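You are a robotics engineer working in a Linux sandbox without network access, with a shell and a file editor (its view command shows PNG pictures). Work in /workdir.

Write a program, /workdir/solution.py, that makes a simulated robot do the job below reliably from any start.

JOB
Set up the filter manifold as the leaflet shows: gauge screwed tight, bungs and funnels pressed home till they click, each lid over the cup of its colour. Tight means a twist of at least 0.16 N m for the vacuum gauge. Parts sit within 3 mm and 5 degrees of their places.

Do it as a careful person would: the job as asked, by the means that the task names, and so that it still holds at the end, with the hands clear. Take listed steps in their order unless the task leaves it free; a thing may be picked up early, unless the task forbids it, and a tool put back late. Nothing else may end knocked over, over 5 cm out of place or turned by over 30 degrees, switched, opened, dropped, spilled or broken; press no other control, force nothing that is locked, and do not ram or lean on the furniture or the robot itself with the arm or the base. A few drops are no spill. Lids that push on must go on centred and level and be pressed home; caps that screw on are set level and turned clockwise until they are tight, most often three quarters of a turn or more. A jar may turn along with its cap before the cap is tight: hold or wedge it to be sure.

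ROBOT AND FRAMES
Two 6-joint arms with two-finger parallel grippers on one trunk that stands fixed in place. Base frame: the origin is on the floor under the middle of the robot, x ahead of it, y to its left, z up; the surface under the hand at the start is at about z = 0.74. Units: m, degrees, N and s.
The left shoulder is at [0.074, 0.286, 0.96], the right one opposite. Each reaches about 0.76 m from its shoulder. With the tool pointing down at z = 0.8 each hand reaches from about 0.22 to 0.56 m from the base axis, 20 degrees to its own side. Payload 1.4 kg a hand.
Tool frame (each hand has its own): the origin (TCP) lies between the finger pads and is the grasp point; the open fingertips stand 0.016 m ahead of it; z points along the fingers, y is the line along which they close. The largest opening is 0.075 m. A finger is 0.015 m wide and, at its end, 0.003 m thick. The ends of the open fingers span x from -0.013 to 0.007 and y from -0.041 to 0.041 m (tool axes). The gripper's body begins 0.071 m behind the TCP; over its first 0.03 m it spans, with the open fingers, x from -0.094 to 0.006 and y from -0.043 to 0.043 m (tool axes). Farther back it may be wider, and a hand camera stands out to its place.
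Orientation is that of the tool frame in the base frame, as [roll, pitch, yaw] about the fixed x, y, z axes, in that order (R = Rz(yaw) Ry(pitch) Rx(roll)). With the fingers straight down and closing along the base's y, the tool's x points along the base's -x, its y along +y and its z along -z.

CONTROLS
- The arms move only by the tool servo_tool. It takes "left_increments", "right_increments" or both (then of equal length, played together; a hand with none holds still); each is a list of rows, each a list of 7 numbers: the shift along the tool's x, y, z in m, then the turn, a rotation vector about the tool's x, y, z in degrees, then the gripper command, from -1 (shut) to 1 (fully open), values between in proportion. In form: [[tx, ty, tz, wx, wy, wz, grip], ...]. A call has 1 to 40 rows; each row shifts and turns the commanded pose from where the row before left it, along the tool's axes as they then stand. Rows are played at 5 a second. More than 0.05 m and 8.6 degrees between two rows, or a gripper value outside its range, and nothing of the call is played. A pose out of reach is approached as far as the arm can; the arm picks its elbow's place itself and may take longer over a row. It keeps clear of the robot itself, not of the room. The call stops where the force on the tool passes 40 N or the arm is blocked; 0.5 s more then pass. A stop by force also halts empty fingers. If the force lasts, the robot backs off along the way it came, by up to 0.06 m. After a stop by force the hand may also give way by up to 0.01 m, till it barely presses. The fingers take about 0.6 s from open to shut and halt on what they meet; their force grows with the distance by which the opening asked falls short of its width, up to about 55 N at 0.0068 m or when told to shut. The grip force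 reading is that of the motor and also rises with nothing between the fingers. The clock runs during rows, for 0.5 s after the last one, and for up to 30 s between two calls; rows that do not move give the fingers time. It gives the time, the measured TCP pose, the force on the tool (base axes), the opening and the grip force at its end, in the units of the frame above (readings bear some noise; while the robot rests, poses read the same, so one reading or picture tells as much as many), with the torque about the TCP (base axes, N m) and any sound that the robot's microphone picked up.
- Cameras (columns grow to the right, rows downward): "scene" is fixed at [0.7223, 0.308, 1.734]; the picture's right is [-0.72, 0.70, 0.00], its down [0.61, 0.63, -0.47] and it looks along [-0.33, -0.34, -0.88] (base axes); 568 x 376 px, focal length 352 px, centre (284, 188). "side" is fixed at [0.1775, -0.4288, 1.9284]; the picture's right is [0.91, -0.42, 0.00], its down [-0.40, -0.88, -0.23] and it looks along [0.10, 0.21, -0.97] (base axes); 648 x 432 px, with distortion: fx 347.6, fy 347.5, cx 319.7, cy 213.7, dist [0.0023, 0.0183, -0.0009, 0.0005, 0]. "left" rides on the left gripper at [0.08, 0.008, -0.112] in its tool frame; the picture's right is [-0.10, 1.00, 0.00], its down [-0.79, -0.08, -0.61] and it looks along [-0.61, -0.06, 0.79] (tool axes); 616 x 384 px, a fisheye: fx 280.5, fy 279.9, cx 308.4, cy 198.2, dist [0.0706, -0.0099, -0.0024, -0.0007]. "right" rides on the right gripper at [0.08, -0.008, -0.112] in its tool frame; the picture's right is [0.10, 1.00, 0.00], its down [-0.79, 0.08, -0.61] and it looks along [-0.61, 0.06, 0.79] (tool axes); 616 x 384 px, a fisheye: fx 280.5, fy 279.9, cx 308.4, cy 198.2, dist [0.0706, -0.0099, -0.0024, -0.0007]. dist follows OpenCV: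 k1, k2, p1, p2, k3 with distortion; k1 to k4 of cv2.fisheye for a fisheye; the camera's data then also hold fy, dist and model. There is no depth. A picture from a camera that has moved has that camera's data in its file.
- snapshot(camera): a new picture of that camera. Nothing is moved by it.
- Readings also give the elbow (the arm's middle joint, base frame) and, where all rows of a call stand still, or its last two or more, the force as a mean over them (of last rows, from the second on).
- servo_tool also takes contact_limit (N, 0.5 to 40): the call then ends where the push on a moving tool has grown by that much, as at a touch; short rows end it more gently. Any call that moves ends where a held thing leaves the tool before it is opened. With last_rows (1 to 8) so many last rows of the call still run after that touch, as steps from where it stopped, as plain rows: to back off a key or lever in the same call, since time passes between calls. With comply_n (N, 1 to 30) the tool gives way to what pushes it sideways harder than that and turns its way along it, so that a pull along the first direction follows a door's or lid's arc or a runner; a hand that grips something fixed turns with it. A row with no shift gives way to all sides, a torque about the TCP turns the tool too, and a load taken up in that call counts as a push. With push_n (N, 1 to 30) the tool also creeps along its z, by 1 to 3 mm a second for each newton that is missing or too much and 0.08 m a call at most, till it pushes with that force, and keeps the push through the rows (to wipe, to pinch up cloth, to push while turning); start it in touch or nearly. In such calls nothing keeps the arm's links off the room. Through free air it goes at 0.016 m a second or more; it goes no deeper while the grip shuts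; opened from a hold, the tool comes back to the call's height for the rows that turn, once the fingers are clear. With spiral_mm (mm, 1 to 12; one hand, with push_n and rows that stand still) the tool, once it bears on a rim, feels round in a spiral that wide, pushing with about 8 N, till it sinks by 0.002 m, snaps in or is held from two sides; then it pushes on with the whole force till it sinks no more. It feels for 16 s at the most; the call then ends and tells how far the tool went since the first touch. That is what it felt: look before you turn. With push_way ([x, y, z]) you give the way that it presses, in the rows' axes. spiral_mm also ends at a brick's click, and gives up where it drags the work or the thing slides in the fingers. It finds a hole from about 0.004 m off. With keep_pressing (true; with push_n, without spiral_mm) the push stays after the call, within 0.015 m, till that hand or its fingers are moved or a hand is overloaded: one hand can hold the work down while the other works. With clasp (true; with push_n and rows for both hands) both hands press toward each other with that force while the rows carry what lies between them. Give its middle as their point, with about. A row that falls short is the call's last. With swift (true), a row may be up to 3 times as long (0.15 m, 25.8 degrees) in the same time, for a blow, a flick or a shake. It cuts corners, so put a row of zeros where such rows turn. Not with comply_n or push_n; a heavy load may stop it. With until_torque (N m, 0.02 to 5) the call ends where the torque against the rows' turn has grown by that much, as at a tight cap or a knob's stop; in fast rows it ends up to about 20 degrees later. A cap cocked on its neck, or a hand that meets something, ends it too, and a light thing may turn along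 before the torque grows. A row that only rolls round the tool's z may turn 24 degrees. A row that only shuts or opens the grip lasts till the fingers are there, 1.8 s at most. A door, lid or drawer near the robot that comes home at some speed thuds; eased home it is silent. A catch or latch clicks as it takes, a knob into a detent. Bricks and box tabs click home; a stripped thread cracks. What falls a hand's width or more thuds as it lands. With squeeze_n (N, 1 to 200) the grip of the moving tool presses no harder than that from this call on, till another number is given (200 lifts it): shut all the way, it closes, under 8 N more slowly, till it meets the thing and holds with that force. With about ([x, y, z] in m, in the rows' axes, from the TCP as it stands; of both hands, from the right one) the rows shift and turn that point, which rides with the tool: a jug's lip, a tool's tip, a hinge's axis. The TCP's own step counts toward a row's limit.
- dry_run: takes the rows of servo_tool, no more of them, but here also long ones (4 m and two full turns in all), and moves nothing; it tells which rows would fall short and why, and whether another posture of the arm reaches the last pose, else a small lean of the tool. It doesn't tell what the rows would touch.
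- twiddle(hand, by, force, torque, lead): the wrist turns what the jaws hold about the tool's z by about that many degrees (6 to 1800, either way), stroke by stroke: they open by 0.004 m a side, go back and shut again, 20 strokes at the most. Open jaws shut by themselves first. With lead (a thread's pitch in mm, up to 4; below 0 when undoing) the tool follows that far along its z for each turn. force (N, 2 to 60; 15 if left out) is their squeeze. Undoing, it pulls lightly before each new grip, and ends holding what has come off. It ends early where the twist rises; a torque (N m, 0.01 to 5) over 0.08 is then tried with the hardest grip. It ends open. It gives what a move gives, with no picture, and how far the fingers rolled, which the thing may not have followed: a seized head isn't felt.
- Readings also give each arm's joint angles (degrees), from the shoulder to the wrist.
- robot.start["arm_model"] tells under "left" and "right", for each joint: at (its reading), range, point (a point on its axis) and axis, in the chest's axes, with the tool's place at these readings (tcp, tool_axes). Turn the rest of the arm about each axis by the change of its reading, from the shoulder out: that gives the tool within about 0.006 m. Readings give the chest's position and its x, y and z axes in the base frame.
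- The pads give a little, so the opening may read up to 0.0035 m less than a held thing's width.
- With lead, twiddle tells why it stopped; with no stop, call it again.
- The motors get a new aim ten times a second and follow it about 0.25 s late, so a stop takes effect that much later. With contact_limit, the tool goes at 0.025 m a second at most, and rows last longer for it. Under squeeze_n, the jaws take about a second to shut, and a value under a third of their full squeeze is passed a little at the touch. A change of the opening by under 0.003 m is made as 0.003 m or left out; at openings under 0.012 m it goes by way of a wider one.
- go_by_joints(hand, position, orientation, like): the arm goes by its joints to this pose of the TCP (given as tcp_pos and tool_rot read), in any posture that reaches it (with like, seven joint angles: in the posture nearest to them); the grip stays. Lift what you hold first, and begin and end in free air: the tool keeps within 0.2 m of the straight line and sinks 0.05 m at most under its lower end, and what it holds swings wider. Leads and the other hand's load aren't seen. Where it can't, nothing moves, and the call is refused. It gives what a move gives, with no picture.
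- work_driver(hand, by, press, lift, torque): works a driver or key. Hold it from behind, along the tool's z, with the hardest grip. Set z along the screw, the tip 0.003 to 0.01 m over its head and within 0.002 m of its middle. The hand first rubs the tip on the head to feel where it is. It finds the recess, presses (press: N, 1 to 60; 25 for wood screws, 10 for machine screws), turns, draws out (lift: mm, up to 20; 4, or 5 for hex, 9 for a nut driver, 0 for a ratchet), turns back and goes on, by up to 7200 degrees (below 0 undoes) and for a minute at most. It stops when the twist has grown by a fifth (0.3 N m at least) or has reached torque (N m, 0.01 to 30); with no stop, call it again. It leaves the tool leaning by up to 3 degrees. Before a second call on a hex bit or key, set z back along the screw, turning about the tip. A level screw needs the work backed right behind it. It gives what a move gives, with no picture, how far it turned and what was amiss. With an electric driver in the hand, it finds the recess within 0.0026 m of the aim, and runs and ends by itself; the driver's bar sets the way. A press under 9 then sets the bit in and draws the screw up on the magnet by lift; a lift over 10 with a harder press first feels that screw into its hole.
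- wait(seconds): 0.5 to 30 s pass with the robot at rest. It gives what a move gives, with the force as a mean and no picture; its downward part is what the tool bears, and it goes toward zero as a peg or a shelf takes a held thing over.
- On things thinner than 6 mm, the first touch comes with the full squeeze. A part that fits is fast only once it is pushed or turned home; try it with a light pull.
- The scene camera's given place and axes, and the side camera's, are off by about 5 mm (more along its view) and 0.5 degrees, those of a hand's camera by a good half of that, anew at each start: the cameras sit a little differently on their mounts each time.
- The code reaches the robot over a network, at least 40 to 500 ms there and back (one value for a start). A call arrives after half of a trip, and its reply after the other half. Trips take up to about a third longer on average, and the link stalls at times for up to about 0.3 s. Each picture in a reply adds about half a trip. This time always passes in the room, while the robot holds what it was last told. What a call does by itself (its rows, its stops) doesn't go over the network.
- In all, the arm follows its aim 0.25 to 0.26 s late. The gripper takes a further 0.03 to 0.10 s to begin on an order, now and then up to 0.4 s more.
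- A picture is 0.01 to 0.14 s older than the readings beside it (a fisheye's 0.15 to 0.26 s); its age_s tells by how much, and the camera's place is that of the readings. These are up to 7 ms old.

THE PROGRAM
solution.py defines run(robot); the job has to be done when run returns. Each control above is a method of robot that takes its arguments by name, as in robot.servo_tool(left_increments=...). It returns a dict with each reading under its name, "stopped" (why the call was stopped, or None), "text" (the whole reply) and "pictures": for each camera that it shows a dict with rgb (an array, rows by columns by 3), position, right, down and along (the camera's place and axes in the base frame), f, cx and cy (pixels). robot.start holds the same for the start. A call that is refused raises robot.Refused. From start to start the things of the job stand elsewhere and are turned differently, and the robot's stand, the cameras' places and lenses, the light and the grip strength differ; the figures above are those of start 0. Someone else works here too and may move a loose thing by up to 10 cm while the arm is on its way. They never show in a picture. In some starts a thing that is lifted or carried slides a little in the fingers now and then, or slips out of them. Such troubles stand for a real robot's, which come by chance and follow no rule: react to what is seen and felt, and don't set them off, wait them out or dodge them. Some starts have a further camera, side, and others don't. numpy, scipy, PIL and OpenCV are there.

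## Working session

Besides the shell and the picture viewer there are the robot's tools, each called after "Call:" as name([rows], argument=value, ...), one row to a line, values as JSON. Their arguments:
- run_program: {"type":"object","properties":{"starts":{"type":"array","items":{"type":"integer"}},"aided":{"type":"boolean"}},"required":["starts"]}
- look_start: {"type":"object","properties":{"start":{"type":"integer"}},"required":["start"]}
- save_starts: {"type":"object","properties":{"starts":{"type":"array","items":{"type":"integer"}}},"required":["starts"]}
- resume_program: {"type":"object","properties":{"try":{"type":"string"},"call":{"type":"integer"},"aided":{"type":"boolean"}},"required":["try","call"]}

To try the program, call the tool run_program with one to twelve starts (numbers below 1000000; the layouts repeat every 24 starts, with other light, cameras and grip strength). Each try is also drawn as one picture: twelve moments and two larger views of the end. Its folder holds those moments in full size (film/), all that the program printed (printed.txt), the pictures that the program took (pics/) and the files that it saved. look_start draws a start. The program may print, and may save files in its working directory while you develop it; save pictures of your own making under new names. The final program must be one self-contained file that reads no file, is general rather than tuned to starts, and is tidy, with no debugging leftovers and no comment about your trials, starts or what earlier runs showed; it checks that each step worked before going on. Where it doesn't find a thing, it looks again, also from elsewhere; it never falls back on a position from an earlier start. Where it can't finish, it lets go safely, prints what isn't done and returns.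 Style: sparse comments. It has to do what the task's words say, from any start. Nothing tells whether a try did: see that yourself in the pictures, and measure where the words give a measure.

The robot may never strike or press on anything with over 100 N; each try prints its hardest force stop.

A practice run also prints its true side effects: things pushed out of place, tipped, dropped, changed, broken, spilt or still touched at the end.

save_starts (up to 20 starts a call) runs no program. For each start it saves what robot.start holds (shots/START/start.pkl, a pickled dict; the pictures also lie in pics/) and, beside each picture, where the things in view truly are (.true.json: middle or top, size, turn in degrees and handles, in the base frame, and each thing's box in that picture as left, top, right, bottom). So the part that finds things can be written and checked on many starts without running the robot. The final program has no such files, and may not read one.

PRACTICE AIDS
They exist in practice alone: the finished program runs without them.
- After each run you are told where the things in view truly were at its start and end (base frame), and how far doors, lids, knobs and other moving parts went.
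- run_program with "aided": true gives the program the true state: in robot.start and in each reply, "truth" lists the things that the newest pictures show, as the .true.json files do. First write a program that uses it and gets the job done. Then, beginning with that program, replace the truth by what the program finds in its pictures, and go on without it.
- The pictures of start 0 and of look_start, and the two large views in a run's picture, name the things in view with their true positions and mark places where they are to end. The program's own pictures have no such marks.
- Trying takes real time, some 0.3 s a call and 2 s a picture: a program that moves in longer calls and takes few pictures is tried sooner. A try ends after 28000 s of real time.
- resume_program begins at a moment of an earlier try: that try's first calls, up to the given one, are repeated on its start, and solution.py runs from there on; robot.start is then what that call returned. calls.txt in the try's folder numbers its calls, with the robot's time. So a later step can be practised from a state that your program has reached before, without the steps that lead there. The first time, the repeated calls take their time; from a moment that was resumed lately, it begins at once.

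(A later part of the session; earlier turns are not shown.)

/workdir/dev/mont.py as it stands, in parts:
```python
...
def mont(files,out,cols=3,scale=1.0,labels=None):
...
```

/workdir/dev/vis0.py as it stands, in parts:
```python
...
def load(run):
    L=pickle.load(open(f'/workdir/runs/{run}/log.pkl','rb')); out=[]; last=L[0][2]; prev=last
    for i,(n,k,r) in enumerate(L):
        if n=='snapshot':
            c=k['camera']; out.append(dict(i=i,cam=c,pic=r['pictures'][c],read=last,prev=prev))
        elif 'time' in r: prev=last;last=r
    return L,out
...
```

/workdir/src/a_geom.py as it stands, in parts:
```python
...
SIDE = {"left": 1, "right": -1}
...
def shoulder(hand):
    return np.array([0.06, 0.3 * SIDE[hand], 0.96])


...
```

```bash
cd /workdir && cat src/c_view.py src/d_arm.py
```

```text
# ---------------------------------------------------------------- pictures and outline fitting

LENS_RIM = 62
PAINTS = ("red", "green", "blue", "brown", "amber", "cream", "black", "white", "speckled", "slate")
ON_TABLE = [10, 10, 0, 0, 0, 10]


class View:
    """A picture with its camera's pose and lens."""

    def __init__(self, picture):
        self.rgb = np.asarray(picture["rgb"], np.uint8)
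        self.p = np.array(picture["position"], float)
        u, _, v = np.linalg.svd(np.array([picture[k] for k in ("right", "down", "along")]).T)
        self.R = u @ v
        self.focal = np.array([picture["f"], picture.get("fy", picture["f"])])
        self.centre = np.array([picture["cx"], picture["cy"]])
        self.dist = np.array(picture.get("dist", np.zeros(5)), float)
        self.fisheye = picture.get("model") == "fisheye"
        self.free = np.ones(self.rgb.shape[:2], np.uint8)
        self.noise = 0.5 + float(np.percentile(norm(slopes(self.rgb[:150, 100:-100])[0]), 30))
        self.paints = None

    def radius(self, theta):
        k = self.dist
        if self.fisheye:
            t = np.minimum(theta, 1.5) ** 2
            return theta * (1 + t * (k[0] + t * (k[1] + t * (k[2] + t * k[3]))))
        r = np.tan(np.minimum(theta, 1.3))
        t = np.minimum(r, 1.3) ** 2
        return r * (1 + t * (k[0] + t * (k[1] + t * k[4])))

    def project(self, points):
        v = (points - self.p) @ self.R
        r = np.hypot(v[..., 0], v[..., 1]) + 1e-12
        return v[..., :2] * (self.radius(np.arctan2(r, v[..., 2])) / r)[..., None] * self.focal + self.centre

    def rays(self, pixels):
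        xy = (pixels - self.centre) / self.focal
        table = np.linspace(0, 1.5, 600)
        theta = np.interp(norm(xy), self.radius(table), table)[..., None]
        return np.concatenate([unit(xy) * np.sin(theta), np.cos(theta)], -1) @ self.R.T

    def on_level(self, pixels, z):
        rays = self.rays(pixels)
        return self.p + rays * (z - self.p[2]) / np.minimum(rays[..., 2:], -1e-3)

    def shows(self, points):
        return sample(self.free, self.project(points), cv2.INTER_NEAREST) > 0

    def cover(self, body):
        """Marks what the body hides as not shown."""
        height, width = self.free.shape
        pixels = np.stack(np.meshgrid(np.arange(2, width, 4), np.arange(2, height, 4)), -1) - 0.5
        rays = self.rays(pixels)
        hidden = body.hides(self.p + rays.reshape(-1, 3), self.p, 0.0012).reshape(pixels.shape[:2])
        hidden |= angle(rays, self.R[:, 2]) > LENS_RIM
        self.free = (cv2.resize(hidden.astype(np.float32), (width, height)) < 0.3).astype(np.uint8)

    def painted(self, paint, points):
        if self.paints is None:
            self.paints = classify(self.rgb, self.arm.white)
        return sample(self.paints, self.project(points), cv2.INTER_NEAREST) >> PAINTS.index(paint) & 1

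    def edge_strength(self, pixels, normals, grain, how):
        """Gradients across and along the edges, in units of the noise; bright grain is filled in first."""
        size = np.array(self.free.shape[::-1])
        low = np.clip(pixels.min((0, 1)) - 6 - grain, 0, size - 8).astype(int)
        high = np.clip(pixels.max((0, 1)) + 7 + grain, low + 8, size).astype(int)
        patch = self.rgb[low[1]:high[1], low[0]:high[0]]
        if grain:
            patch = cv2.morphologyEx(patch, cv2.MORPH_OPEN, cv2.getStructuringElement(cv2.MORPH_ELLIPSE, (grain, grain)))
        gx, gy = (sample(g, pixels - low, how) for g in slopes(patch))
        nx, ny = (normals / self.noise).astype(np.float32).T[:, :, None, None]
        return [np.sqrt(np.einsum("ijk,ijk->ij", g, g)) for g in (gx * nx + gy * ny, gy * nx - gx * ny)]


def slopes(rgb):
    """Gradients of brightness and of two colour differences."""
    mix = np.float32([[0.33, 0.34, 0.33], [0.8, -0.8, 0], [-0.5, -0.5, 1.0]])
    image = cv2.GaussianBlur(cv2.transform(rgb.astype(np.float32), mix), (0, 0), 0.7)
    return cv2.Scharr(image, -1, 1, 0, scale=1 / 32), cv2.Scharr(image, -1, 0, 1, scale=1 / 32)


def classify(rgb, white):
    """One bit for each of the paints, with the table's colour taken as white."""
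    image = (rgb / white).astype(np.float32)
    hue, tint, light = cv2.split(cv2.cvtColor(cv2.GaussianBlur(image, (0, 0), 1), cv2.COLOR_RGB2HSV))

    def hued(low, high, least, most=1.0):
        return ((hue - low) % 360 < high - low) & (tint > least) & (tint <= most) & (light > 0.15)

    corners = cv2.cornerMinEigenVal(image.mean(2), 5) > 0.035 ** 2
    masks = [hued(-18, 6.5, 0.3), hued(115, 165, 0.22), hued(203, 235, 0.36), hued(6.5, 21, 0.3), hued(22, 46, 0.3),
             hued(22, 65, 0.055, 0.22) & (light > 0.5), (light < 0.42) & (tint < 0.4), (light > 0.6) & (tint < 0.1),
             corners & (tint < 0.12) & (light > 0.25), hued(190, 240, 0.07, 0.36) & (light < 0.9)]
    return sum(mask.astype(np.uint16) << bit for bit, mask in enumerate(masks))


def sample(image, pixels, how=cv2.INTER_LINEAR):
    shape = pixels.shape[:-1] + image.shape[2:]
    if pixels.size == 0:
        return np.zeros(shape, image.dtype)
    table = pixels.astype(np.float32).reshape(len(pixels) if pixels.ndim > 2 else 1, -1, 2)
    return cv2.remap(image, table, None, how).reshape(shape)


class Outline:
    """The edge points of some bodies that a view shows; they move as one rigid thing."""

    def __init__(self, view, bodies, others=(), solid=True):
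        self.view = view
        points, tangents = (np.concatenate(a) for a in zip(*(b.edges(view.p) for b in bodies)))
        seen = np.ones(len(points), bool)
        for body in bodies if solid else ():
            seen[seen] = ~body.hides(points[seen], view.p, -0.0004)
        self.possible = max(seen.sum(), 1)
        seen[seen] = view.shows(points[seen])
        for body in others:
            seen[seen] = ~body.hides(points[seen], view.p, 0.0012)
        self.grain = 2 * round(0.85 / norm(view.p - bodies[0].p)) + 1 if bodies[0].kind == "disc" else 0
        self.points, self.tangents = points[seen], tangents[seen]
        self.pixels = view.project(self.points)
        along = unit(view.project(self.points + 1e-4 * self.tangents) - self.pixels)
        self.normals = along[:, ::-1] * [1, -1]

    def scores(self, shifts):
        """How well the outline lies on edges after each shift in space."""
        pick = slice(None, None, len(self.points) // 130 + 1)
        pixels = self.view.project(self.points[pick, None] + shifts)
        across, along = self.view.edge_strength(pixels, self.normals[pick], self.grain, cv2.INTER_LINEAR)
        strength = np.maximum(across - along, 0)
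        return np.mean(strength / (strength + 5), 0)

    def match(self, reach):
        """Offsets along the normals to the likeliest edges, with a weight for each."""
        steps = np.arange(-reach - 0.5, reach + 0.6, 0.5)
        pixels = self.pixels[:, None] + steps[:, None] * self.normals[:, None]
        across, along = self.view.edge_strength(pixels, self.normals, self.grain, cv2.INTER_CUBIC)
        before, here, after = across[:, :-2], across[:, 1:-1], across[:, 2:]
        strength = np.maximum(here - along[:, 1:-1] - 0.7, 0) * ((here > before) & (here >= after))
        strength = strength / (strength + 3)
        best = np.argmax(strength * np.exp(-(steps[1:-1] / reach) ** 2), 1)
        a, b, c, weight = (v[np.arange(len(best)), best] for v in (before, here, after, strength))
        return steps[best + 1] + np.clip(0.25 * (c - a) / (2 * b - a - c + 1e-6), -0.25, 0.25), weight

    def jacobian(self, pivot):
        """Change of the offsets with a shift and with a turn about the pivot."""
        moved = self.view.project(self.points[:, None] + 1e-5 * np.eye(3)) - self.pixels[:, None]
        shift = np.einsum("nij,nj->ni", moved, self.normals) / 1e-5
        return np.concatenate([shift, np.cross(self.points - pivot, shift)], 1)


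    def equations(self, reach):
        offsets, weights = self.match(reach)
        return offsets, weights / (1 + (2.5 * offsets / reach) ** 2)


def grid(reach, step):
    steps = np.arange(-round(reach / step), round(reach / step) + 1) * step
    return np.stack(np.meshgrid(steps, steps, [0.0]), -1).reshape(-1, 3)


def outlines(views, bodies, others=(), solid=True):
    found = [Outline(view, bodies, others, solid) for view in views]
    return [outline for outline in found if len(outline.points) > 12]


def slide(views, bodies, others, shifts, solid=True):
    """Gives the bodies the best of the shifts and returns its score."""
    found = outlines(views, bodies, others, solid)
    if not found:
        return 0.0
    shares = np.array([len(o.points) / o.possible for o in found])
    scores = shares @ [o.scores(shifts) for o in found] / (shares.sum() + 0.15)
    for body in bodies:
        body.move(shifts[scores.argmax()])
    return scores.max()


def fit(views, bodies, others, spread, frame=np.eye(3), pivot=None, solid=True):
    """Moves the bodies as one onto their edges and returns the share of edge points that agree.

    The spread tells how far they may be off: mm along the frame's axes, then degrees about them.
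    """
    basis = np.kron(np.eye(2), frame) * np.multiply(spread, np.repeat([0.001, np.radians(1)], 3))
    pivot = bodies[0].middle if pivot is None else pivot
    total, quality = np.zeros(6), 0.0
    for reach in (3, 3, 2, 1.5, 1.5):
        found = outlines(views, bodies, others, solid)
        if not found:
            return 0.0
        offsets, weights = (np.concatenate(a) for a in zip(*(o.equations(reach) for o in found)))
        J = np.concatenate([o.jacobian(pivot) for o in found]) @ basis
        step = np.linalg.solve((J.T * weights) @ J + np.eye(6), (J.T * weights) @ offsets - total)
        total += step
        shift, rotation = (basis @ step).reshape(2, 3)
        for body in bodies:
            body.move(shift, spin(rotation), pivot)
        pivot = pivot + shift
        quality = np.mean((np.abs(offsets) < 0.9) & (weights > 0.12))
    return quality


# ---------------------------------------------------------------- arms

# How far the readings may be off: joint zeros and play (degrees), sag (degrees per m of lever),
# and the seats of the camera and of the shoulder (m, radians).
ZERO_SPREAD = np.array([0.6, 0.6, 0.6, 2.5, 2.5, 2.5])
PLAY_SPREAD = np.array([0.1, 0.05, 0.05, 0.12, 0.12, 0.12])
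SAG, SAG_SPREAD = np.array([0, 0.5, 0.5, 5, 4, 0]), np.array([0, 0.8, 0.8, 2.5, 3, 0])
MOUNT_SPREAD = np.repeat([0.0003, 0.003], 3)
BASE_SPREAD = np.array([0.01, 0.007, 0.004, 0.005, 0.017, 0])
HAND_MASS_AT = np.array([-0.04, 0, -0.12])


class Trouble(Exception):
    """A step did not go as planned."""


class Arm:
    """One arm; poses and joint angles are the true ones, with the readings' errors taken out."""

    def __init__(self, robot, hand):
        self.robot, self.hand = robot, hand
        self.reply = robot.start
        self.grip = 2 * self.gap / OPEN - 1
        self.errors = np.zeros((4, 6))
        self.held = self.white = None
        view = View(robot.snapshot(camera=hand)["pictures"][hand])
        p, R = self.read_pose()
        self.mount = (view.p - p) @ R, R.T @ view.R

    @property
    def gap(self):
        return self.reply[self.hand + "_finger_gap"]

    @property
    def force(self):
        return np.array(self.reply[self.hand + "_ft_force"])

    def read_pose(self):
        return (np.array(self.reply[self.hand + "_tcp_pos"]),
                Rotation.from_euler("xyz", self.reply[self.hand + "_tool_rot"], degrees=True).as_matrix())

    def read_joints(self):
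        return ik(self.hand, *self.read_pose())[0]

    def levers(self, q):
        p, R, points, axes = chain(self.hand, q)
        return np.cross((p + R @ HAND_MASS_AT)[..., None, :] - points, axes)[..., 2]

    def bias(self, q):
        return ZERO_SPREAD * self.errors[0] + (SAG + SAG_SPREAD * self.errors[1]) * self.levers(q)

    def base(self):
        shift, rotation = (BASE_SPREAD * self.errors[3]).reshape(2, 3)
        R = spin(rotation)
        return shoulder(self.hand) + shift - R @ shoulder(self.hand), R

    def chain(self, q):
        shift, B = self.base()
        p, R, points, axes = chain(self.hand, q)
        return p @ B.T + shift, B @ R, points @ B.T + shift, axes @ B.T

    def fk(self, q):
        return self.chain(q)[:2]

    def ik(self, p, R):
        shift, B = self.base()
        return ik(self.hand, (p - shift) @ B, B.T @ R)

    @property
    def joints(self):
        q = self.read_joints()
        return q + self.bias(q)

    @property
    def pose(self):
        return self.fk(self.joints)

    def place_view(self, view):
        """Sets the view's pose; returns its change with the arm's errors and with the view's joint play."""
        p, R, points, axes = self.chain(view.joints + self.bias(view.joints) + PLAY_SPREAD * view.play)
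        shift, rotation = (MOUNT_SPREAD * self.errors[2]).reshape(2, 3)
        view.p, view.R = p + R @ (shift + spin(rotation) @ self.mount[0]), R @ spin(rotation) @ self.mount[1]
        joint = np.radians(np.concatenate([np.cross(axes, view.p - points), axes], 1).T)
        mount = np.block([[R, -skew(view.p - p) @ R], [0 * R, R]])
        base = np.block([[np.eye(3), -skew(view.p - points[0])], [0 * R, np.eye(3)]])
        sag = joint * SAG_SPREAD * self.levers(view.joints)
        return np.hstack([joint * ZERO_SPREAD, sag, mount * MOUNT_SPREAD, base * BASE_SPREAD]), joint * PLAY_SPREAD

    def view_of(self, picture):
        view = View(picture)
        view.arm, view.joints, view.play = self, self.read_joints(), np.zeros(6)
        self.place_view(view)
        return view

    def snapshot(self):
        return self.view_of(self.robot.snapshot(camera=self.hand)["pictures"][self.hand])

    def look(self):
        view = self.snapshot()
        view.cover(Body("hand", *self.pose, shape=gripper(self.gap)))
        return view

    def find_mount(self, views):
        """Places the camera on the hand by the outline of the open fingers."""
        fingers = Body("hand", np.zeros(3), np.eye(3), shape=gripper(OPEN))
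        for view in views:
            view.p, view.R = self.mount
        slide(views, [fingers], (), grid(0.01, 0.0005) @ self.mount[1].T, solid=False)
        for _ in range(2):
            fit(views, [fingers], (), [2, 2, 2, 0.05, 0.05, 0.05], pivot=np.zeros(3), solid=False)
        views[0].cover(fingers)
        self.mount = (self.mount[0] - fingers.p) @ fingers.R, fingers.R.T @ self.mount[1]
        for view in views:
            view.free = views[0].free
            self.place_view(view)

    def find_white(self, views):
        spots = grid(0.2, 0.01) * [1, 2, 0] + [0.45, -0.25, TABLE]
        self.white = np.median(np.concatenate([sample(v.rgb, v.project(spots[v.shows(spots)])) for v in views]), 0)

    def servo(self, rows, **options):
        for first in range(0, len(rows), 40):
            chunk = [[*map(float, row), float(np.clip(self.grip, -1, 1))] for row in rows[first:first + 40]]
            self.reply = self.robot.servo_tool(**{self.hand + "_increments": chunk}, **options)
            if self.reply["stopped"]:
                break
        return self.reply["stopped"]

    def rest(self, count=1, **options):
        return self.servo(np.zeros((count, 6)), **options)

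    def set_gap(self, gap, **options):
        self.grip = 2 * gap / OPEN - 1
        self.rest(**options)

    def follow(self, path, step=0.045, **options):
        """Goes through the joint angles of the path, by at most step a row."""
        knots = np.concatenate([[self.joints], path])
        fine = blend(knots, np.linspace(0, len(knots) - 1, 20 * len(knots)))
        p, R = self.fk(fine)
        twist = np.degrees(norm(rotvec(R[:-1].transpose(0, 2, 1) @ R[1:])))
        effort = np.cumsum(np.r_[0, np.maximum(norm(np.diff(p, axis=0)) / step, twist / 7.8) + 1e-9])
        q = blend(fine, np.interp(np.linspace(0, effort[-1], int(effort[-1]) + 2), effort, np.arange(len(fine))))
        p, R, _, _ = chain(self.hand, q - self.bias(q - self.bias(q)))
        rows = np.hstack([np.einsum("nji,nj->ni", R[:-1], np.diff(p, axis=0)),
                          np.degrees(rotvec(R[:-1].transpose(0, 2, 1) @ R[1:]))])
        return self.servo(np.vstack([rows, np.zeros(6)]), **options)

    def line(self, p, R=None, step=0.02, **options):
        """Goes straight to a pose."""
        here, facing = self.pose
        shares = np.linspace(0, 1, 9)[1:, None]
        turns = spin(shares * rotvec(facing.T @ (facing if R is None else R)))
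        return self.follow(self.ik(here + shares * (p - here), facing @ turns)[0], step, **options)

    def settle(self, p, R, within=0.0006):
        """Makes up for the joints' friction."""
        for _ in range(4):
            here, facing = self.pose
            if norm(p - here) < within and norm(rotvec(facing.T @ R)) < 15 * within:
                break
            self.line(p, R, 0.008)


def blend(rows, at):
    return np.stack([np.interp(at, np.arange(len(rows)), column) for column in np.transpose(rows)], -1)
```

```bash
cd /workdir && cat src/e_calib.py src/f_detect.py
```

```text
# ---------------------------------------------------------------- calibration

class Bundle:
    """Finds the arms' errors from features that several hand pictures share."""

    def __init__(self, arms, views):
        self.arms, self.views = arms, views
        sift = cv2.SIFT_create(700, contrastThreshold=0.025, enable_precise_upscale=True)
        rays, looks = [], []
        for view in views:
            keys, look = sift.detectAndCompute(cv2.cvtColor(view.rgb, cv2.COLOR_RGB2GRAY),
                                               cv2.erode(view.free, np.ones((9, 9), np.uint8)))
            look = np.zeros((0, 128), np.float32) if look is None else look
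            rays.append(view.rays(np.reshape([key.pt for key in keys], (-1, 2))) @ view.R)
            looks.append(np.sqrt(look / look.sum(1, keepdims=True)))
        self.rays = np.concatenate(rays)
        self.owner = np.repeat(np.arange(len(views)), [len(r) for r in rays])
        firsts = np.searchsorted(self.owner, np.arange(len(views)))
        self.pairs = np.concatenate([alike(looks[i], looks[j]) + firsts[[i, j]]
                                     for i in range(len(views)) for j in range(i)])

    def sights(self):
        """Origin and direction of every feature's ray."""
        p, R = np.array([v.p for v in self.views]), np.array([v.R for v in self.views])
        return p[self.owner], np.einsum("nij,nj->ni", R[self.owner], self.rays)

    def link(self, tolerance, chained):
        """Makes landmarks of the matches that agree with the present poses."""
        origins, rays = self.sights()
        a, b = self.pairs.T
        base = origins[a] - origins[b]
        sweep = np.cross(rays[b], base)
        nearness = np.clip(np.sum(np.cross(rays[a], rays[b]) * sweep, 1) / (norm(sweep) ** 2 + 1e-12), 0, 8)
        good = norm(unit(rays[a] + nearness[:, None] * base) - rays[b]) < tolerance
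        a, b, nearness = a[good], b[good], nearness[good]
        if chained:
            label = connected_components(sparse.coo_matrix((np.ones(len(a)), (a, b)), (len(rays),) * 2), False)[1]
            self.seen = np.nonzero(np.bincount(label)[label] >= 3)[0]
            labels, firsts, self.mark = np.unique(label[self.seen], return_index=True, return_inverse=True)
            anchors, self.nearness = self.seen[firsts], np.array([np.median(nearness[label[a] == k]) for k in labels])
        else:
            self.seen, self.mark = np.r_[a, b], np.tile(np.arange(len(a)), 2)
            anchors, self.nearness = a, nearness
        self.origins, self.ways = origins[anchors], rays[anchors]

    def step(self, scale, more):
        """One Gauss-Newton step; more holds further normal equations on the views' poses."""
        origins, rays = (a[self.seen] for a in self.sights())
        mark, count, marks = self.mark, len(self.seen), len(self.ways)
        base = self.origins[mark] - origins
        toward = self.ways[mark] + self.nearness[mark, None] * base
        self.misses = unit(toward) - rays
        weight = 1 / np.hypot(scale, norm(self.misses))[:, None, None]
        across = (np.eye(3) - unit(toward)[:, :, None] * unit(toward)[:, None]) / norm(toward)[:, None, None]
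        first = unit(np.cross(self.ways, [0.3, 0.5, 0.81]))
        second = np.cross(self.ways, first)
        by_view = weight * np.concatenate([-across * self.nearness[mark, None, None], skew(rays)], 2)
        by_mark = weight * across @ np.stack([first[mark], second[mark], base], 2)
        blocks = np.tile(np.diag([1, 1, 0.5]), (marks, 1, 1))
        np.add.at(blocks, mark, by_mark.transpose(0, 2, 1) @ by_mark)
        self.doubt = np.linalg.inv(blocks)
        doubt = sparse.bsr_matrix((self.doubt, np.arange(marks), np.arange(marks + 1)))
        A = sparse.bsr_matrix((by_view, self.owner[self.seen], np.arange(count + 1)), (3 * count, 6 * len(self.views)))
        B = sparse.bsr_matrix((by_mark, mark, np.arange(count + 1)), (3 * count, 3 * marks))
        wanted, mixed = -(weight[:, 0] * self.misses).ravel(), A.T @ B
        moves = self.move_views((A.T @ A - mixed @ doubt @ mixed.T).toarray() + more[0],
                                A.T @ wanted - mixed @ (doubt @ (B.T @ wanted)) + more[1])
        change = (doubt @ (B.T @ wanted - mixed.T @ moves)).reshape(-1, 3)
        self.ways = unit(self.ways + change[:, :1] * first + change[:, 1:2] * second)
        self.nearness = np.clip(self.nearness + change[:, 2], 0, 12)

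    def move_views(self, H, g):
        each = self.arms[0].errors.size
        shared = each * len(self.arms)
        T = np.zeros((6 * len(self.views), shared + 6 * len(self.views)))
        for i, view in enumerate(self.views):
            rows, first = slice(6 * i, 6 * i + 6), each * self.arms.index(view.arm)
            T[rows, first:first + each], T[:, shared:][rows, rows] = view.arm.place_view(view)
        unknowns = [row for arm in self.arms for row in arm.errors] + [view.play for view in self.views]
        step = np.linalg.solve(T.T @ H @ T + np.eye(T.shape[1]), T.T @ g - np.ravel(unknowns))
        for unknown, change in zip(unknowns, step.reshape(-1, 6)):
            unknown += change
        for view in self.views:
            view.arm.place_view(view)
        return T @ step

    def solve(self, sightings=()):
        """Sightings are pairs of a view and a standing part that was found in this view alone."""
        sightings = [(self.views.index(view), unit(body.middle - view.p) @ view.R, TABLE + body.shape.middle[2],
                      f"{body.colour} {body.kind}") for view, body in sightings]
        for tolerance, chained, scales in ((0.25, False, (0.1, 0.1, 0.05, 0.05, 0.02, 0.02, 0.01, 0.01, 0.005)),
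                                           (0.03, False, (0.01, 0.005, 0.003, 0.003)),
                                           (0.006, True, (0.01, 0.005, 0.003, 0.003, 0.003))):
            self.link(tolerance, chained)
            for scale in scales:
                self.step(scale, self.ties(sightings, scale / 5) if sightings else (0, 0))

    def ties(self, sightings, scale):
        """Normal equations that draw the sightings of each part together."""
        owner, rays, heights, names = map(np.array, zip(*sightings))
        origins = np.array([self.views[i].p for i in owner])
        rays = np.array([self.views[i].R @ ray for i, ray in zip(owner, rays)])
        rays *= ((heights - origins[:, 2]) / rays[:, 2])[:, None]
        spots, J = origins + rays, np.zeros((len(rays), 3, len(self.views), 6))
        for row, i, ray in zip(J, owner, rays):
            row[:, i] = (np.eye(3) - np.outer(ray / ray[2], Z)) @ np.hstack([np.eye(3), -skew(ray)])
        J, apart = J.reshape(len(rays), 3, -1), norm(spots[:, None] - spots)
        same = (names[:, None] == names) & (owner[:, None] != owner) & (apart < 0.006 + 2 * scale)
        weights = same / (scale ** 2 + apart ** 2) * 4 / (1 + same.sum(0) + same.sum(1)[:, None])
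        pulled = np.tensordot(np.diag(weights.sum(0)) - weights, J, 1)
        return np.tensordot(J, pulled, ([0, 1], [0, 1])), -np.tensordot(spots, pulled, 2)

    def landmarks(self):
        """The points that are well fixed in space."""
        agreeing = np.bincount(self.mark, norm(self.misses) < 0.003)
        good = (agreeing >= 3) & (np.sqrt(self.doubt[:, 2, 2]) < 0.006 * self.nearness ** 2)
        return self.origins[good] + self.ways[good] / self.nearness[good, None]


def alike(a, b):
    """Index pairs of descriptors that are each other's clear favourite."""
    if min(len(a), len(b)) < 2:
        return np.zeros((0, 2), int)
    distance = 1 - a @ b.T
    rows, best = np.arange(len(a)), distance.argmin(1)
    least, runner_up = np.partition(distance, 1, axis=1)[:, :2].T
    good = (distance.argmin(0)[best] == rows) & (least < 0.5 * runner_up) & (least < 0.07)
    return np.c_[rows, best][good & (good.sum() >= 6)]


def calibrate(arms, views):
    for arm in arms:
        own = [view for view in views if view.arm is arm]
        arm.find_mount(own)
        arm.find_white(own)
    bundle = Bundle(arms, views)
    bundle.solve()
    bundle.solve([(view, body) for view in views for kind, colour in KIT if kind != "funnel"
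                  for body in detect([view], kind, colour, (), 3, [0], [10, 10, 6, 1, 1, 0])
                  if body.quality > 0.42])
    return bundle.landmarks()


# ---------------------------------------------------------------- finding things

CELL = 0.004
BENCH = np.stack(np.meshgrid(np.arange(0.1, 0.9, CELL), np.arange(-1.0, 0.5, CELL), [TABLE]), -1)[:, :, 0]
IN_REACH = np.minimum(*(norm(flat(BENCH - shoulder(hand))) for hand in SIDE)) < 0.8
KIT = {("gauge", None): 1, ("bung", None): 3, ("support", None): 3, ("disc", None): 3, ("funnel", None): 3,
       **{("lid", colour): 1 for colour in COLOURS}}
# The paint that gives each kind away, with that paint's height and radius.
LOOKS = {"gauge": ("black", 0.02, 0.028), "bung": ("brown", 0.02, 0.018), "support": ("cream", 0.04, 0.024),
         "disc": ("speckled", 0.009, 0.018), "funnel": ("amber", 0.035, 0.028), "lid": (None, 0.012, 0.026),
         "rack": ("slate", 0.025, 0.06)}
# The tilts at which each kind can rest, and how readily each is believed.
RESTS = {"gauge": {0: 1, 180: 0.9, 51: 0.9, 90: 0.8}, "bung": {0: 1, 180: 0.95, 71: 0.9, 90: 0.9},
         "support": {0: 1, 58: 0.9, 180: 0.8, 90: 0.7}, "disc": {0: 1, 90: 0.65},
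         "funnel": {90: 1, 0: 1, 180: 0.9}, "lid": {0: 1, 138: 0.9, 180: 0.85}}
LIKELY = 0.27


def without(bodies, *left_out):
    return [body for body in bodies if body not in left_out]


def around(bodies, point, reach):
    return [body for body in bodies if norm(body.middle - point) < body.shape.size + reach]


def visible(view, points, covers):
    seen = view.shows(points)
    for cover in covers:
        seen[seen] = ~cover.hides(points[seen], view.p, -0.0004)
    return seen


def best_views(views, body, others, count):
    """The nearest views that show most of a body."""
    worth = np.array([visible(view, body.corners[::5], others).mean() ** 2 / norm(view.p - body.middle)
                      for view in views])
    return [views[i] for i in np.argsort(-worth)[:count] if worth[i] > 0.4 * worth.max()]


def paint_map(views, paint, height, radius):
    """For each cell of the bench, how much of this paint the views show round it at that height."""
    points = BENCH + height * Z
    total, weight = np.zeros((2, *BENCH.shape[:2]), np.float32)
    for view in views:
        steepness = (view.p[2] - points[..., 2]) / norm(points - view.p) - 0.3
        window = np.ix_(*(np.nonzero(np.any(steepness > 0, axis))[0] for axis in (1, 0)))
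        share = view.shows(points[window]) * np.maximum(steepness[window], 0) ** 3
        total[window] += share * view.painted(paint, points[window])
        weight[window] += share
    inner, outer = (cv2.GaussianBlur(total / (weight + 0.001), (0, 0), k * radius / CELL) for k in (0.65, 1.6))
    return (inner - 1.2 * outer) * IN_REACH * weight / (weight + 0.02)


def peaks(values, count):
    tops = np.argwhere((values == cv2.dilate(values, np.ones((9, 9), np.uint8))) & (values > 0.03))
    return [BENCH[i, j] for i, j in sorted(tops, key=lambda top: -values[tuple(top)])[:count]]


def resting(kind, spot, tilt=0, yaw=0, colour=None):
    """A body on the table with its middle over the spot."""
    shape, R = SHAPES[kind], turn(2, yaw) @ turn(1, tilt)
    return Body(kind, flat(spot - R @ shape.middle) + (TABLE - np.min(shape.corners @ R[2])) * Z, R, colour)


def paint_share(views, body, others):
    shares = []
    for paint, points in body.shape.paints.items():
        points = body.p + points @ body.R.T
        hits = [hit for view in views
                for hit in view.painted(paint or body.colour, points[visible(view, points, [body, *others])])]
        if len(hits) > 3:
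            shares.append(np.mean(hits))
    return np.sqrt(np.mean(shares) * np.min(shares)) if shares else 0.0


def rate(views, body, others):
    """How sure it is that the body is there, from 0 to 1."""
    edges = slide(views, [body], others, np.zeros((1, 3)))
    shown = max((len(o.points) / o.possible for o in outlines(views, [body], others)), default=0)
    return edges * min(1.0, 0.1 + 1.2 * paint_share(views, body, others)) * min(1.0, shown / 0.8)


def likeliest(views, guesses, others, reach, spread=ON_TABLE):
    """The guess that, once fitted, agrees best with the views."""
    for body in guesses:
        body.quality = slide(views[:2], [body], others, grid(reach, max(0.002, reach / 13)))
        body.quality *= 0.1 + paint_share(views[:2], body, others)
    guesses = sorted(guesses, key=lambda body: -body.quality)[:3]
    for body in guesses:
        fit(views, [body], others, spread)
        body.quality = rate(views, body, others)
    return max(guesses, key=lambda body: body.quality)


def identify(views, kind, spot, colour, others, tilts, spread):
    """The likeliest pose of a part near the spot, among these tilts."""
    others = around(others, spot, 0.2)
    views, best = best_views(views, resting(kind, spot), others, 3), None
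    for tilt in tilts:
        belief = RESTS[kind][tilt]
        guesses = [resting(kind, spot, tilt, yaw, colour) for yaw in range(0, 360, 15 if tilt % 180 else 360)]
        body = likeliest(views, guesses, others, 0.012 + 0.45 * SHAPES[kind].size, spread)
        body.quality *= belief
        if best is None or body.quality > best.quality:
            best = body
        if best.quality > 0.55:
            break
    return best


def clashes(body, others):
    return any(norm(body.middle - other.middle) < 0.027 or other.distance(body.middle) < 0.004
               or other.distance(body.corners).min() < -0.009 for other in others)


def detect(views, kind, colour, others, count, tilts, spread=ON_TABLE):
    paint, height, radius = LOOKS[kind]
    spots = [spot for spot in peaks(paint_map(views, paint or colour, height, radius), 40)
             if all(other.distance(spot + height * Z) > 0 and norm(flat(other.middle - spot)) > 0.02 for other in others)]
    return [identify(views, kind, spot, colour, others, tilts, spread) for spot in spots[:count]]


def find_manifold(views):
    red, green, blue = (peaks(paint_map(views, colour, 0.058, 0.018), 8) for colour in COLOURS)
    guesses = [Body("manifold", spot - CUPS[1] / 1000 * unit(way), turn(2, heading(way) + slack))
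               for spot in green for way in [b - spot for b in blue] + [spot - r for r in red]
               if abs(norm(way) - 0.09) < 0.025 for slack in (-6, -3, 0, 3, 6)]
    guesses = [likeliest(best_views(views, body, (), 4), [body], (), 0.016) for body in guesses]
    return max(guesses, key=lambda body: body.quality, default=None)


def find_rack(views, others):
    spots = [spot for spot in peaks(paint_map(views, *LOOKS["rack"]), 3)
             if all(other.distance(spot) > 0.04 for other in others)]
    racks = [likeliest(best_views(views, resting("rack", spot), others, 4),
                       [resting("rack", spot, 0, yaw) for yaw in range(0, 180, 6)], others, 0.03) for spot in spots]
    return [rack for rack in racks if rack.quality > LIKELY]


def find_obstacles(landmarks):
    """The leaflet as a wedge, and a post under each other high landmark."""
    marks = landmarks[(landmarks[:, 2] > TABLE + 0.02) & (norm(flat(landmarks)) < 1.2)]
    trios = marks[np.random.default_rng(0).integers(len(marks), size=(200, 3))]
    normals = unit(np.cross(trios[:, 1] - trios[:, 0], trios[:, 2] - trios[:, 0]))
    level = (np.abs(np.einsum("kni,ki->kn", marks - trios[:, :1], normals)) < 0.008) & (norm(normals) > 0.5)[:, None]
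    sheet = marks[level[level.sum(1).argmax()]]
    middle = sheet.mean(0)
    normal = np.linalg.svd(sheet - middle)[2][2]
    along = unit(np.cross(normal, Z))
    up = np.cross(along, normal) / np.cross(along, normal)[2]
    spans = (sheet - middle) @ along
    face = np.array([middle + s * along + (z - middle[2]) * up
                     for s in (spans.min() - 0.025, spans.max() + 0.025) for z in (TABLE, sheet[:, 2].max() + 0.02)])
    wedge = Shape(blocks=[1000 * np.vstack([face, flat(face + 0.2 * up) + TABLE * Z])])
    leaflet = Body("leaflet", np.zeros(3), np.eye(3), shape=wedge)
    posts = marks[(leaflet.distance(marks) > 0.12) & (marks[:, 2] > TABLE + 0.095)]
    return [leaflet] + [Body("post", top, np.eye(3), shape=POST) for top in posts]


POST = Shape(tubes=[(0, 0, 35, -300, 20)])


class Bench:
    """What is known of the things on the bench."""

    def __init__(self, views, landmarks):
        self.fixed = find_obstacles(landmarks)
        self.manifold = find_manifold(views)
        self.loose, self.seated = [], {}
        self.fixed += find_rack(views, self.bodies)
        self.find_missing(views)

    @property
    def assembly(self):
        return [self.manifold, *self.seated.values()]

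    @property
    def bodies(self):
        return self.fixed + self.assembly + self.loose

    def missing(self):
        known = [(body.kind, body.colour) for body in self.bodies]
        return {name: count - known.count(name) for name, count in KIT.items() if known.count(name) < count}

    def find_missing(self, views):
        """Adds what the views show of the missing parts: first in their usual poses, then in any."""
        self.found = []
        for usual, least in ((True, 0.45), (False, LIKELY)):
            found = []
            for (kind, colour), count in self.missing().items():
                tilts = list(RESTS[kind])[:1 if usual else None]
                found += detect(views, kind, colour, self.bodies, count + (14 if kind == "gauge" else 3), tilts)
            self.found += found
            for body in sorted(found, key=lambda body: -body.quality):
                if body.quality > least and (body.kind, body.colour) in self.missing():
                    self.loose += [] if clashes(body, self.bodies) else [body]
```

```bash
cd /workdir && cat dev/lib.py dev/rec.py dev/e2.py dev/exp_base.py dev/calall.py dev/detall.py dev/par.sh dev/mont.py; cat dev/e3.py
```

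```text
import glob,sys,pickle,time,os
sys.path.insert(0,'/workdir/dev')
from mont import mont
for _f in sorted(glob.glob('/workdir/src/*.py')): exec(compile(open(_f).read(),_f,'exec'))
np.set_printoptions(precision=4,suppress=True,linewidth=200)
def draw(view,bodies,others=(),size=400,pad=12,pts=None):
    o=Outline(view,bodies,others); u=o.pixels if len(o.pixels) else view.project(np.array([b.middle for b in bodies]))
    lo=u.min(0)-pad; hi=u.max(0)+pad; c=(lo+hi)/2; w=max((hi-lo).max(),40); s=size/w
    M=np.array([[s,0,size/2-s*c[0]],[0,s,size/2-s*c[1]]]); im=cv2.warpAffine(view.rgb,M,(size,size),flags=cv2.INTER_CUBIC)[...,::-1].copy()
    if len(o.pixels):
        off,wt=o.match(1.5)
        for p,f,k in zip(o.pixels,off,wt): cv2.circle(im,tuple(((M@[*p,1])*16).round().astype(int).tolist()),18,(0,255,0) if abs(f)<.8 and k>.15 else (255,0,255),-1,cv2.LINE_AA,4)
    return im[::-1,::-1].copy() if view.fisheye else im
def calls(run):
    out=[]; f=open(f'/workdir/runs/{run}/calls.pkl','rb')
    while True:
        try: out.append(pickle.load(f))
        except EOFError: break
    files=sorted((x for x in glob.glob(f'/workdir/runs/{run}/pics/*.png') if not os.path.basename(x).startswith('000')),key=lambda x:int(os.path.basename(x).split('_')[0]))
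    snaps=[c for c in out if c[0]=='snapshot']
    for c,x in zip(snaps,files): c[2]['pictures'][c[1]['camera']]['file']=x
    return out
def pic(c):
    p=dict(c[2]['pictures'][c[1]['camera']]); p['rgb']=cv2.imread(p['file'])[...,::-1].copy(); return p
def survey(run,n=20):
    C=calls(run); snaps=[c for c in C if c[0]=='snapshot']; it=iter(snaps)
    rb=type('R',(),dict(start=C[0][2],snapshot=lambda s,camera:{'pictures':{camera:pic(next(it))}}))()
    arms={h:Arm(rb,h) for h in SIDE}; views=[]; last=C[0][2]
    for c in C[3:]:
        if c[0]=='snapshot':
            a=arms[c[1]['camera']]; a.reply=last; views.append(a.view_of(pic(c)))
            if len(views)==n: break
        else: last=c[2]
    for a in arms.values(): a.find_mount([v for v in views if v.arm is a]); a.reply=last
    T={}
    for c in [C[0]]+snaps[:n+2]:
        for t in c[2].get('truth') or []:
            if not any(k[0]==t['name'] and norm(np.subtract(k[1],t['centre']))<.01 for k in T): T[t['name'],tuple(t['centre'])]=t
    return list(arms.values()),views,list(T.values())
def views_of(run,cal='009_start0'):
    C=calls(run); snaps=[c for c in C if c[0]=='snapshot']; it=iter(snaps)
    rb=type('R',(),dict(start=C[0][2],snapshot=lambda s,camera:{'pictures':{camera:pic(next(it))}}))()
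    arms={h:Arm(rb,h) for h in SIDE}; K=pickle.load(open(f'/workdir/dev/cal_{cal}.pkl','rb'))[0]; V={}; last=C[0][2]
    for a in arms.values(): a.errors,a.mount,a.white=K[a.hand]
    for n,c in enumerate(C):
        if c[0]=='snapshot':
            a=arms[c[1]['camera']]; a.reply=last; w=V[n]=a.view_of(pic(c)); w.cover(Body("hand",*a.pose,shape=gripper(a.gap))); w.tcp=a.pose
        elif 'time' in c[2]: last=c[2]
    return V
import json
def things(s):
    T={}
    for f in glob.glob(f'/workdir/shots/{s}/pics/*.true.json'):
        for t in json.load(open(f))['things']: T[(t['name'],tuple(t.get('centre',t.get('top'))))]=t
    return [T[k] for k in sorted(T)]
def run_of(s): return '0%d_start%d'%(15+s//12,24+s)
def calibrated(s):
    arms,views,T=survey(run_of(s),21); K,plays,marks=pickle.load(open(f'/workdir/dev/cal/{s}.pkl','rb'))
    for a in arms: a.errors,a.mount,a.white=K[a.hand]
    for w,p in zip(views,plays): w.play=p; w.arm.place_view(w)
    return arms,views,marks
def kind_of(t): return [k for k in ('lid','manifold','gauge','bung','support','disc','funnel') if k in t['name']][0]


import pickle, time as _time
LOG=open('log.txt','w'); v=np.array
np.set_printoptions(precision=4,suppress=True,linewidth=200)
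def log(*a): print(*a,file=LOG,flush=True)
class Rec:
    def __init__(s,robot): s.r=robot;s.Refused=robot.Refused;s.start=s.last=robot.start;s.n=0;s.f=open('calls.pkl','wb');s.truth=robot.start.get('truth');s.put('start',{},robot.start)
    def put(s,n,k,r):
        r=dict(r); r['pictures']={c:{a:b for a,b in p.items() if a!='rgb'} for c,p in (r.get('pictures') or {}).items()}
        pickle.dump((n,k,r),s.f); s.f.flush()
    def __getattr__(s,n):
        def f(**k):
            s.n+=1
            r=getattr(s.r,n)(**k)
            if 'time' in r: s.last=r
            if n=='snapshot': s.truth=r.get('truth')
            s.put(n,k,r)
            return r
        return f
SURVEY={"left":((10,0.26,0.95,0,-5),(8,0.47,0.94,-10,12),(-14,0.52,0.97,0,24),(-10,0.40,0.94,-75,5),(-35,0.50,0.93,10,55),(-38,0.49,0.96,0,18),(-55,0.42,0.94,70,8),(-30,0.35,0.95,0,0),(-50,0.25,0.96,0,-3)),
"right":((45,0.25,0.96,0,-3),(42,0.40,0.94,-70,5),(25,0.50,0.97,0,22),(10,0.36,0.95,0,0),(0,0.48,0.93,0,55),(-2,0.50,0.97,0,22),(-24,0.56,0.96,0,26),(-35,0.44,0.93,75,5),(-47,0.54,0.97,0,25),(-28,0.35,0.95,0,0),(-60,0.35,0.97,0,3),(-15,0.23,0.96,0,-3))}
def polar(hand,azimuth,radius,z,yaw,pitch):
    return flat(shoulder(hand))+turn(2,azimuth)@[radius,0,z],tool(azimuth+yaw,pitch)
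def run(robot):
    rb=Rec(robot); arms=[Arm(rb,h) for h in SIDE]
    def park(a): a.follow([ik(a.hand,*polar(a.hand,49*SIDE[a.hand],.27,1.02,0,10))[0]]); log('park',a.reply['stopped'],'reach' in a.reply['text'])
    park(arms[1])
    for a in arms:
        for s in SURVEY[a.hand]:
            q,m=ik(a.hand,*polar(a.hand,*s)); a.follow([q]); a.snapshot(); log(s,m,(a.pose[0]-a.fk(q)[0])*1000,a.reply['stopped'],'reach' in a.reply['text'])
        park(a)
def rep(a,tag):
    r=a.reply;h=a.hand;p,R=a.pose
    t=[l for l in r['text'].splitlines() if not l.startswith(('left','right_','right joints','chest','time'))]
    log(a.robot.n,tag,'t',r['time'],'p',(p*1000).round(1),'yaw %.0f pitch %.1f'%(heading(R[:,1])-90,angle(R[:,2],-Z)),'F',r[h+'_ft_force'],'M',r[h+'_moment'],'gap',r[h+'_finger_gap'],r[h+'_grasp_force'],' | '.join(t))
def truth(a,name):
    T=[t for t in a.robot.truth or [] if name in t['name']]
    if T: t=min(T,key=lambda t:norm(t['centre']-a.pose[0])); log('    truth',t['name'],t['centre'],t['yaw'],t['tilt'])
def show(view,bodies,tag,others=()):
    im=cv2.resize(view.rgb[...,::-1],None,fx=2,fy=2,interpolation=cv2.INTER_CUBIC)
    for b in bodies:
        for u in Outline(view,[b],without(bodies,b)).pixels: cv2.circle(im,tuple(((u*2+.5)*16).round().astype(int).tolist()),14,(255,0,255),-1,cv2.LINE_AA,4)
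    cv2.imwrite('fit_%03d_%s.png'%(view.arm.robot.n,tag),im[20:560,300:940])
def go(a,p,R):
    p=v(p); out=unit(flat(p-shoulder(a.hand)))
    for lean in range(0,40,3):
        q,m=a.ik(p,spin(np.cross(out,Z)*np.radians(lean))@R)
        if m>1: break
    assert m>0,(p,q); a.follow([q])
def park(a): go(a,[.25,.52*SIDE[a.hand],1.0],tool(45*SIDE[a.hand],0))
def begin(robot,cal='009_start0'):
    rb=Rec(robot); arms=[Arm(rb,h) for h in SIDE]; C=pickle.load(open(f'/workdir/dev/cal_{cal}.pkl','rb'))[0]
    for a in arms: a.errors,a.mount,a.white=C[a.hand]
    return rb,*arms
def inhand(a,view):
    p,R=a.pose; b=a.held.at(p+R@a.held.p,R@a.held.R); q=fit([view],[b],(),[2,.5,2,1,3,1],R,p); a.held=b.at((b.p-p)@R,R.T@b.R)
    log('    inhand',(a.held.p*1000).round(1),'phi %.1f side %.1f q %.2f'%(np.degrees(np.arctan2(-a.held.axis[0],-a.held.axis[2])),57*a.held.axis[1],q)); return b
def pick(a,b,R,h,d,sq,gap=.075):
    tcp=lambda:b.p+b.axis*h-R[:,2]*d
    a.grip=2*gap/OPEN-1; go(a,flat(tcp())+.93*Z,R); a.line(tcp()+.05*Z+.01*R[:,0]*0)
    for dz in (.025,0):
        w=a.look(); slide([w],[b],(),grid(.014,.001)); q=fit([w],[b],(),[5,5,1,0,0,10]); log('    seen',(b.middle*1000).round(1),round(q,2)); a.line(tcp()+dz*Z,R,.012)
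    a.settle(tcp(),R); rep(a,'at'); a.set_gap(0,squeeze_n=sq); rep(a,'shut'); p,R2=a.pose; a.held=b.at((b.p-p)@R2*[1,0,1],R2.T@b.R)
    inhand(a,a.look()); a.line(p+.04*Z); go(a,flat(p)+.93*Z,R); w=a.look(); show(w,[inhand(a,w)],'held'); truth(a,b.kind)
def aim(a,W,x,z,yaw,phi,lifts=(.02,.008,.004)):
    """foot of the held part over local x of the manifold, entrance at height z"""
    M=W[0]
    def target(dz):
        R=tool(yaw,phi); R=align(R@a.held.axis,Z)@R; return M.p+M.R@[x/1e3,0,z+dz]-R@a.held.p,R
    p,R=target(lifts[0]); go(a,flat(p)+max(.93,p[2]+.02)*Z,R); a.line(p,R)
    for dz in lifts[1:]+lifts[-1:]:
        w=a.look(); b=inhand(a,w); slide([w],W,[b],grid(.008,.001)); q=fit([w],W,[b],[3,3,1.5,.15,.15,1],pivot=M.p+M.R@[x/1e3,0,z]); log('    off',((b.p-M.p-M.R@[x/1e3,0,z])*1000).round(1),'M',(M.p*1000).round(1),round(q,2))
        a.settle(*target(dz))
    show(w,W+[b],'aim'); rep(a,'aimed')
def leave(a,name):
    a.set_gap(min(.075,a.gap+.012)); a.line(a.pose[0]+.04*Z); a.look(); truth(a,name); truth(a,'manifold'); go(a,flat(a.pose[0])+max(.93,a.pose[0][2])*Z,a.pose[1])
exec(open('/workdir/dev/lib.py').read())
Arm.find_mount_=Arm.find_mount
for s in map(int,sys.argv[1:]):
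    Arm.find_mount=Arm.find_mount_; arms,views,T=survey(run_of(s),21); Arm.find_mount=lambda a,v:None; t=time.time(); marks=calibrate(arms,views)
    pickle.dump(({a.hand:(a.errors,a.mount,a.white) for a in arms},[v.play for v in views],marks),open(f'/workdir/dev/cal/{s}.pkl','wb'))
    print(s,'%.0fs'%(time.time()-t),len(marks),[ (round(np.abs(a.errors).max(),1),a.white) for a in arms],'play %.2f'%np.std([v.play for v in views]),flush=True)
exec(open('/workdir/dev/lib.py').read())
for s in map(int,sys.argv[1:]):
    arms,views,marks=calibrated(s); t=time.time(); B=Bench(views,marks); T=things(s); dt=time.time()-t; out=[]; errs=[]
    for b in B.loose+[B.manifold]:
        if b.kind=='gauge': continue
        tt=min([t for t in T if kind_of(t)==b.kind],key=lambda t:norm(t['centre']-b.middle)); e=norm(tt['centre']-b.middle); errs.append(e)
        if e>.025 or abs(angle(b.axis,Z)-tt['tilt'])>8: out.append('BAD %s %.2f %s tilt %.0f'%(b.kind,b.quality,b.middle[:2],angle(b.axis,Z)))
    q=lambda k,L,f:'%.2f'%f([b.quality for b in L if b.kind==k] or [0])
    rej=[b for b in B.found if b not in B.loose and not clashes(b,B.bodies)]
    print(s,'%.0fs'%dt,'M %.2f'%B.manifold.quality,'rack',q('rack',B.fixed,max),len(B.fixed),' '.join(k[:3]+' '+q(k,B.loose,min)+'/'+q(k,rej,max) for k in list(LOOKS)[:6]),'err %.0f'%(1e3*max(errs)),B.missing() or '',*out,flush=True)
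    pickle.dump(B,open(f'/workdir/dev/cal/bench{s}.pkl','wb'))
export OMP_NUM_THREADS=1 OPENBLAS_NUM_THREADS=1
python $1 $(seq 0 2 23) > /tmp/a.txt 2>&1 & python $1 $(seq 1 2 23) > /tmp/b.txt 2>&1; wait; sort -s -n /tmp/a.txt /tmp/b.txt
import sys,cv2,numpy as np
def mont(files,out,cols=3,scale=1.0,labels=None):
    ims=[cv2.imread(f) if isinstance(f,str) else f for f in files]
    ims=[cv2.resize(i,None,fx=scale,fy=scale,interpolation=cv2.INTER_CUBIC) for i in ims]
    h=max(i.shape[0] for i in ims); w=max(i.shape[1] for i in ims)
    rows=(len(ims)+cols-1)//cols
    M=np.zeros((rows*h,cols*w,3),np.uint8)
    for k,i in enumerate(ims):
        r,c=divmod(k,cols); M[r*h:r*h+i.shape[0],c*w:c*w+i.shape[1]]=i
        lab=labels[k] if labels else (files[k][-32:] if isinstance(files[k],str) else str(k))
        cv2.putText(M,lab,(c*w+3,r*h+14),0,0.45,(0,255,255),1)
    cv2.imwrite(out,M)
if __name__=='__main__':
    mont(sys.argv[4:],sys.argv[1],int(sys.argv[2]),float(sys.argv[3]))
def run(robot):
    rb,l,r=begin(robot); p=v([.4885,-.4172,.824])
    for s in range(10):
        r.line(p,tool(0,0)); r.settle(p,tool(0,0))
        r.set_gap(0,squeeze_n=30); rep(r,'shut')
        for k in range(3):
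            st=r.servo([[0,0,0,0,0,8]]*5,until_torque=.3); rep(r,'turn')
            if st: break
        r.look(); truth(r,'gauge')
        if st: break
        r.set_gap(.056)
    for k in range(25):
        r.servo([[0,0,0,0,0,3]]+[[0]*6]); rep(r,'more')
        if k%4==3: r.look(); truth(r,'manifold'); truth(r,'gauge')
        if 'heard' in r.reply['text']: break
```

View /workdir/start0/pics/000_scene.png

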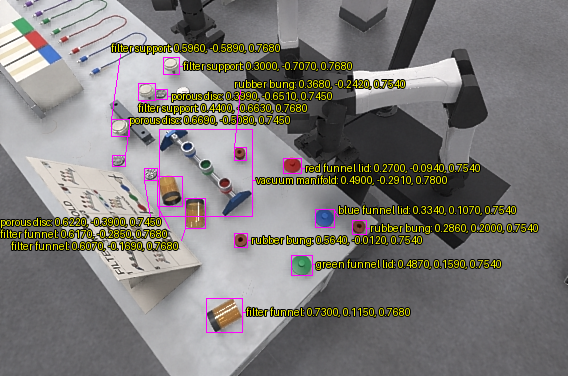

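```bash
cd /workdir && cat > dev/plotall.py <<'EOF'
exec(open('/workdir/dev/lib.py').read())
COL={'gauge':(0,0,0),'bung':(30,60,140),'support':(120,200,220),'disc':(150,150,150),'funnel':(0,140,255),'manifold':(160,80,20),'rack':(90,70,60),'leaflet':(200,220,230),'post':(255,0,255),'red':(0,0,255),'green':(0,180,0),'blue':(255,0,0)}
def plot(B,sc=380):
    im=np.full((int(.85*sc),int(1.35*sc),3),255,np.uint8)
    px=lambda p:np.c_[(0.42-p[:,1])*sc,(0.9-p[:,0])*sc].round().astype(np.int32)
    cv2.fillConvexPoly(im,px(np.array([[0,.43],[.174,.43],[.174,-.43],[0,-.43]])),(210,210,210))
    for h in SIDE:
        for r in (.49,.69): cv2.circle(im,tuple(px(shoulder(h)[None])[0].tolist()),int(r*sc),(220,220,220),1)
    for b in B.bodies:
        cv2.fillConvexPoly(im,cv2.convexHull(px(b.corners)),COL[b.colour or b.kind],cv2.LINE_AA)
        if b.kind=='funnel': cv2.circle(im,tuple(px((b.p+b.axis*.008)[None])[0].tolist()),4,(0,0,0),-1)
        if b.kind=='manifold': cv2.circle(im,tuple(px((b.p+b.R[:,0]*.1245)[None])[0].tolist()),4,(255,255,255),-1)
    return im
if __name__=='__main__':
    ims=[plot(pickle.load(open(f'/workdir/dev/cal/bench{s}.pkl','rb'))) for s in range(24)]
    mont(ims[:12],'/workdir/view/lay0.png',3,1,[str(i) for i in range(12)]); mont(ims[12:],'/workdir/view/lay1.png',3,1,[str(i) for i in range(12,24)])
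EOF
python dev/plotall.py
```

```text
(no output)
```

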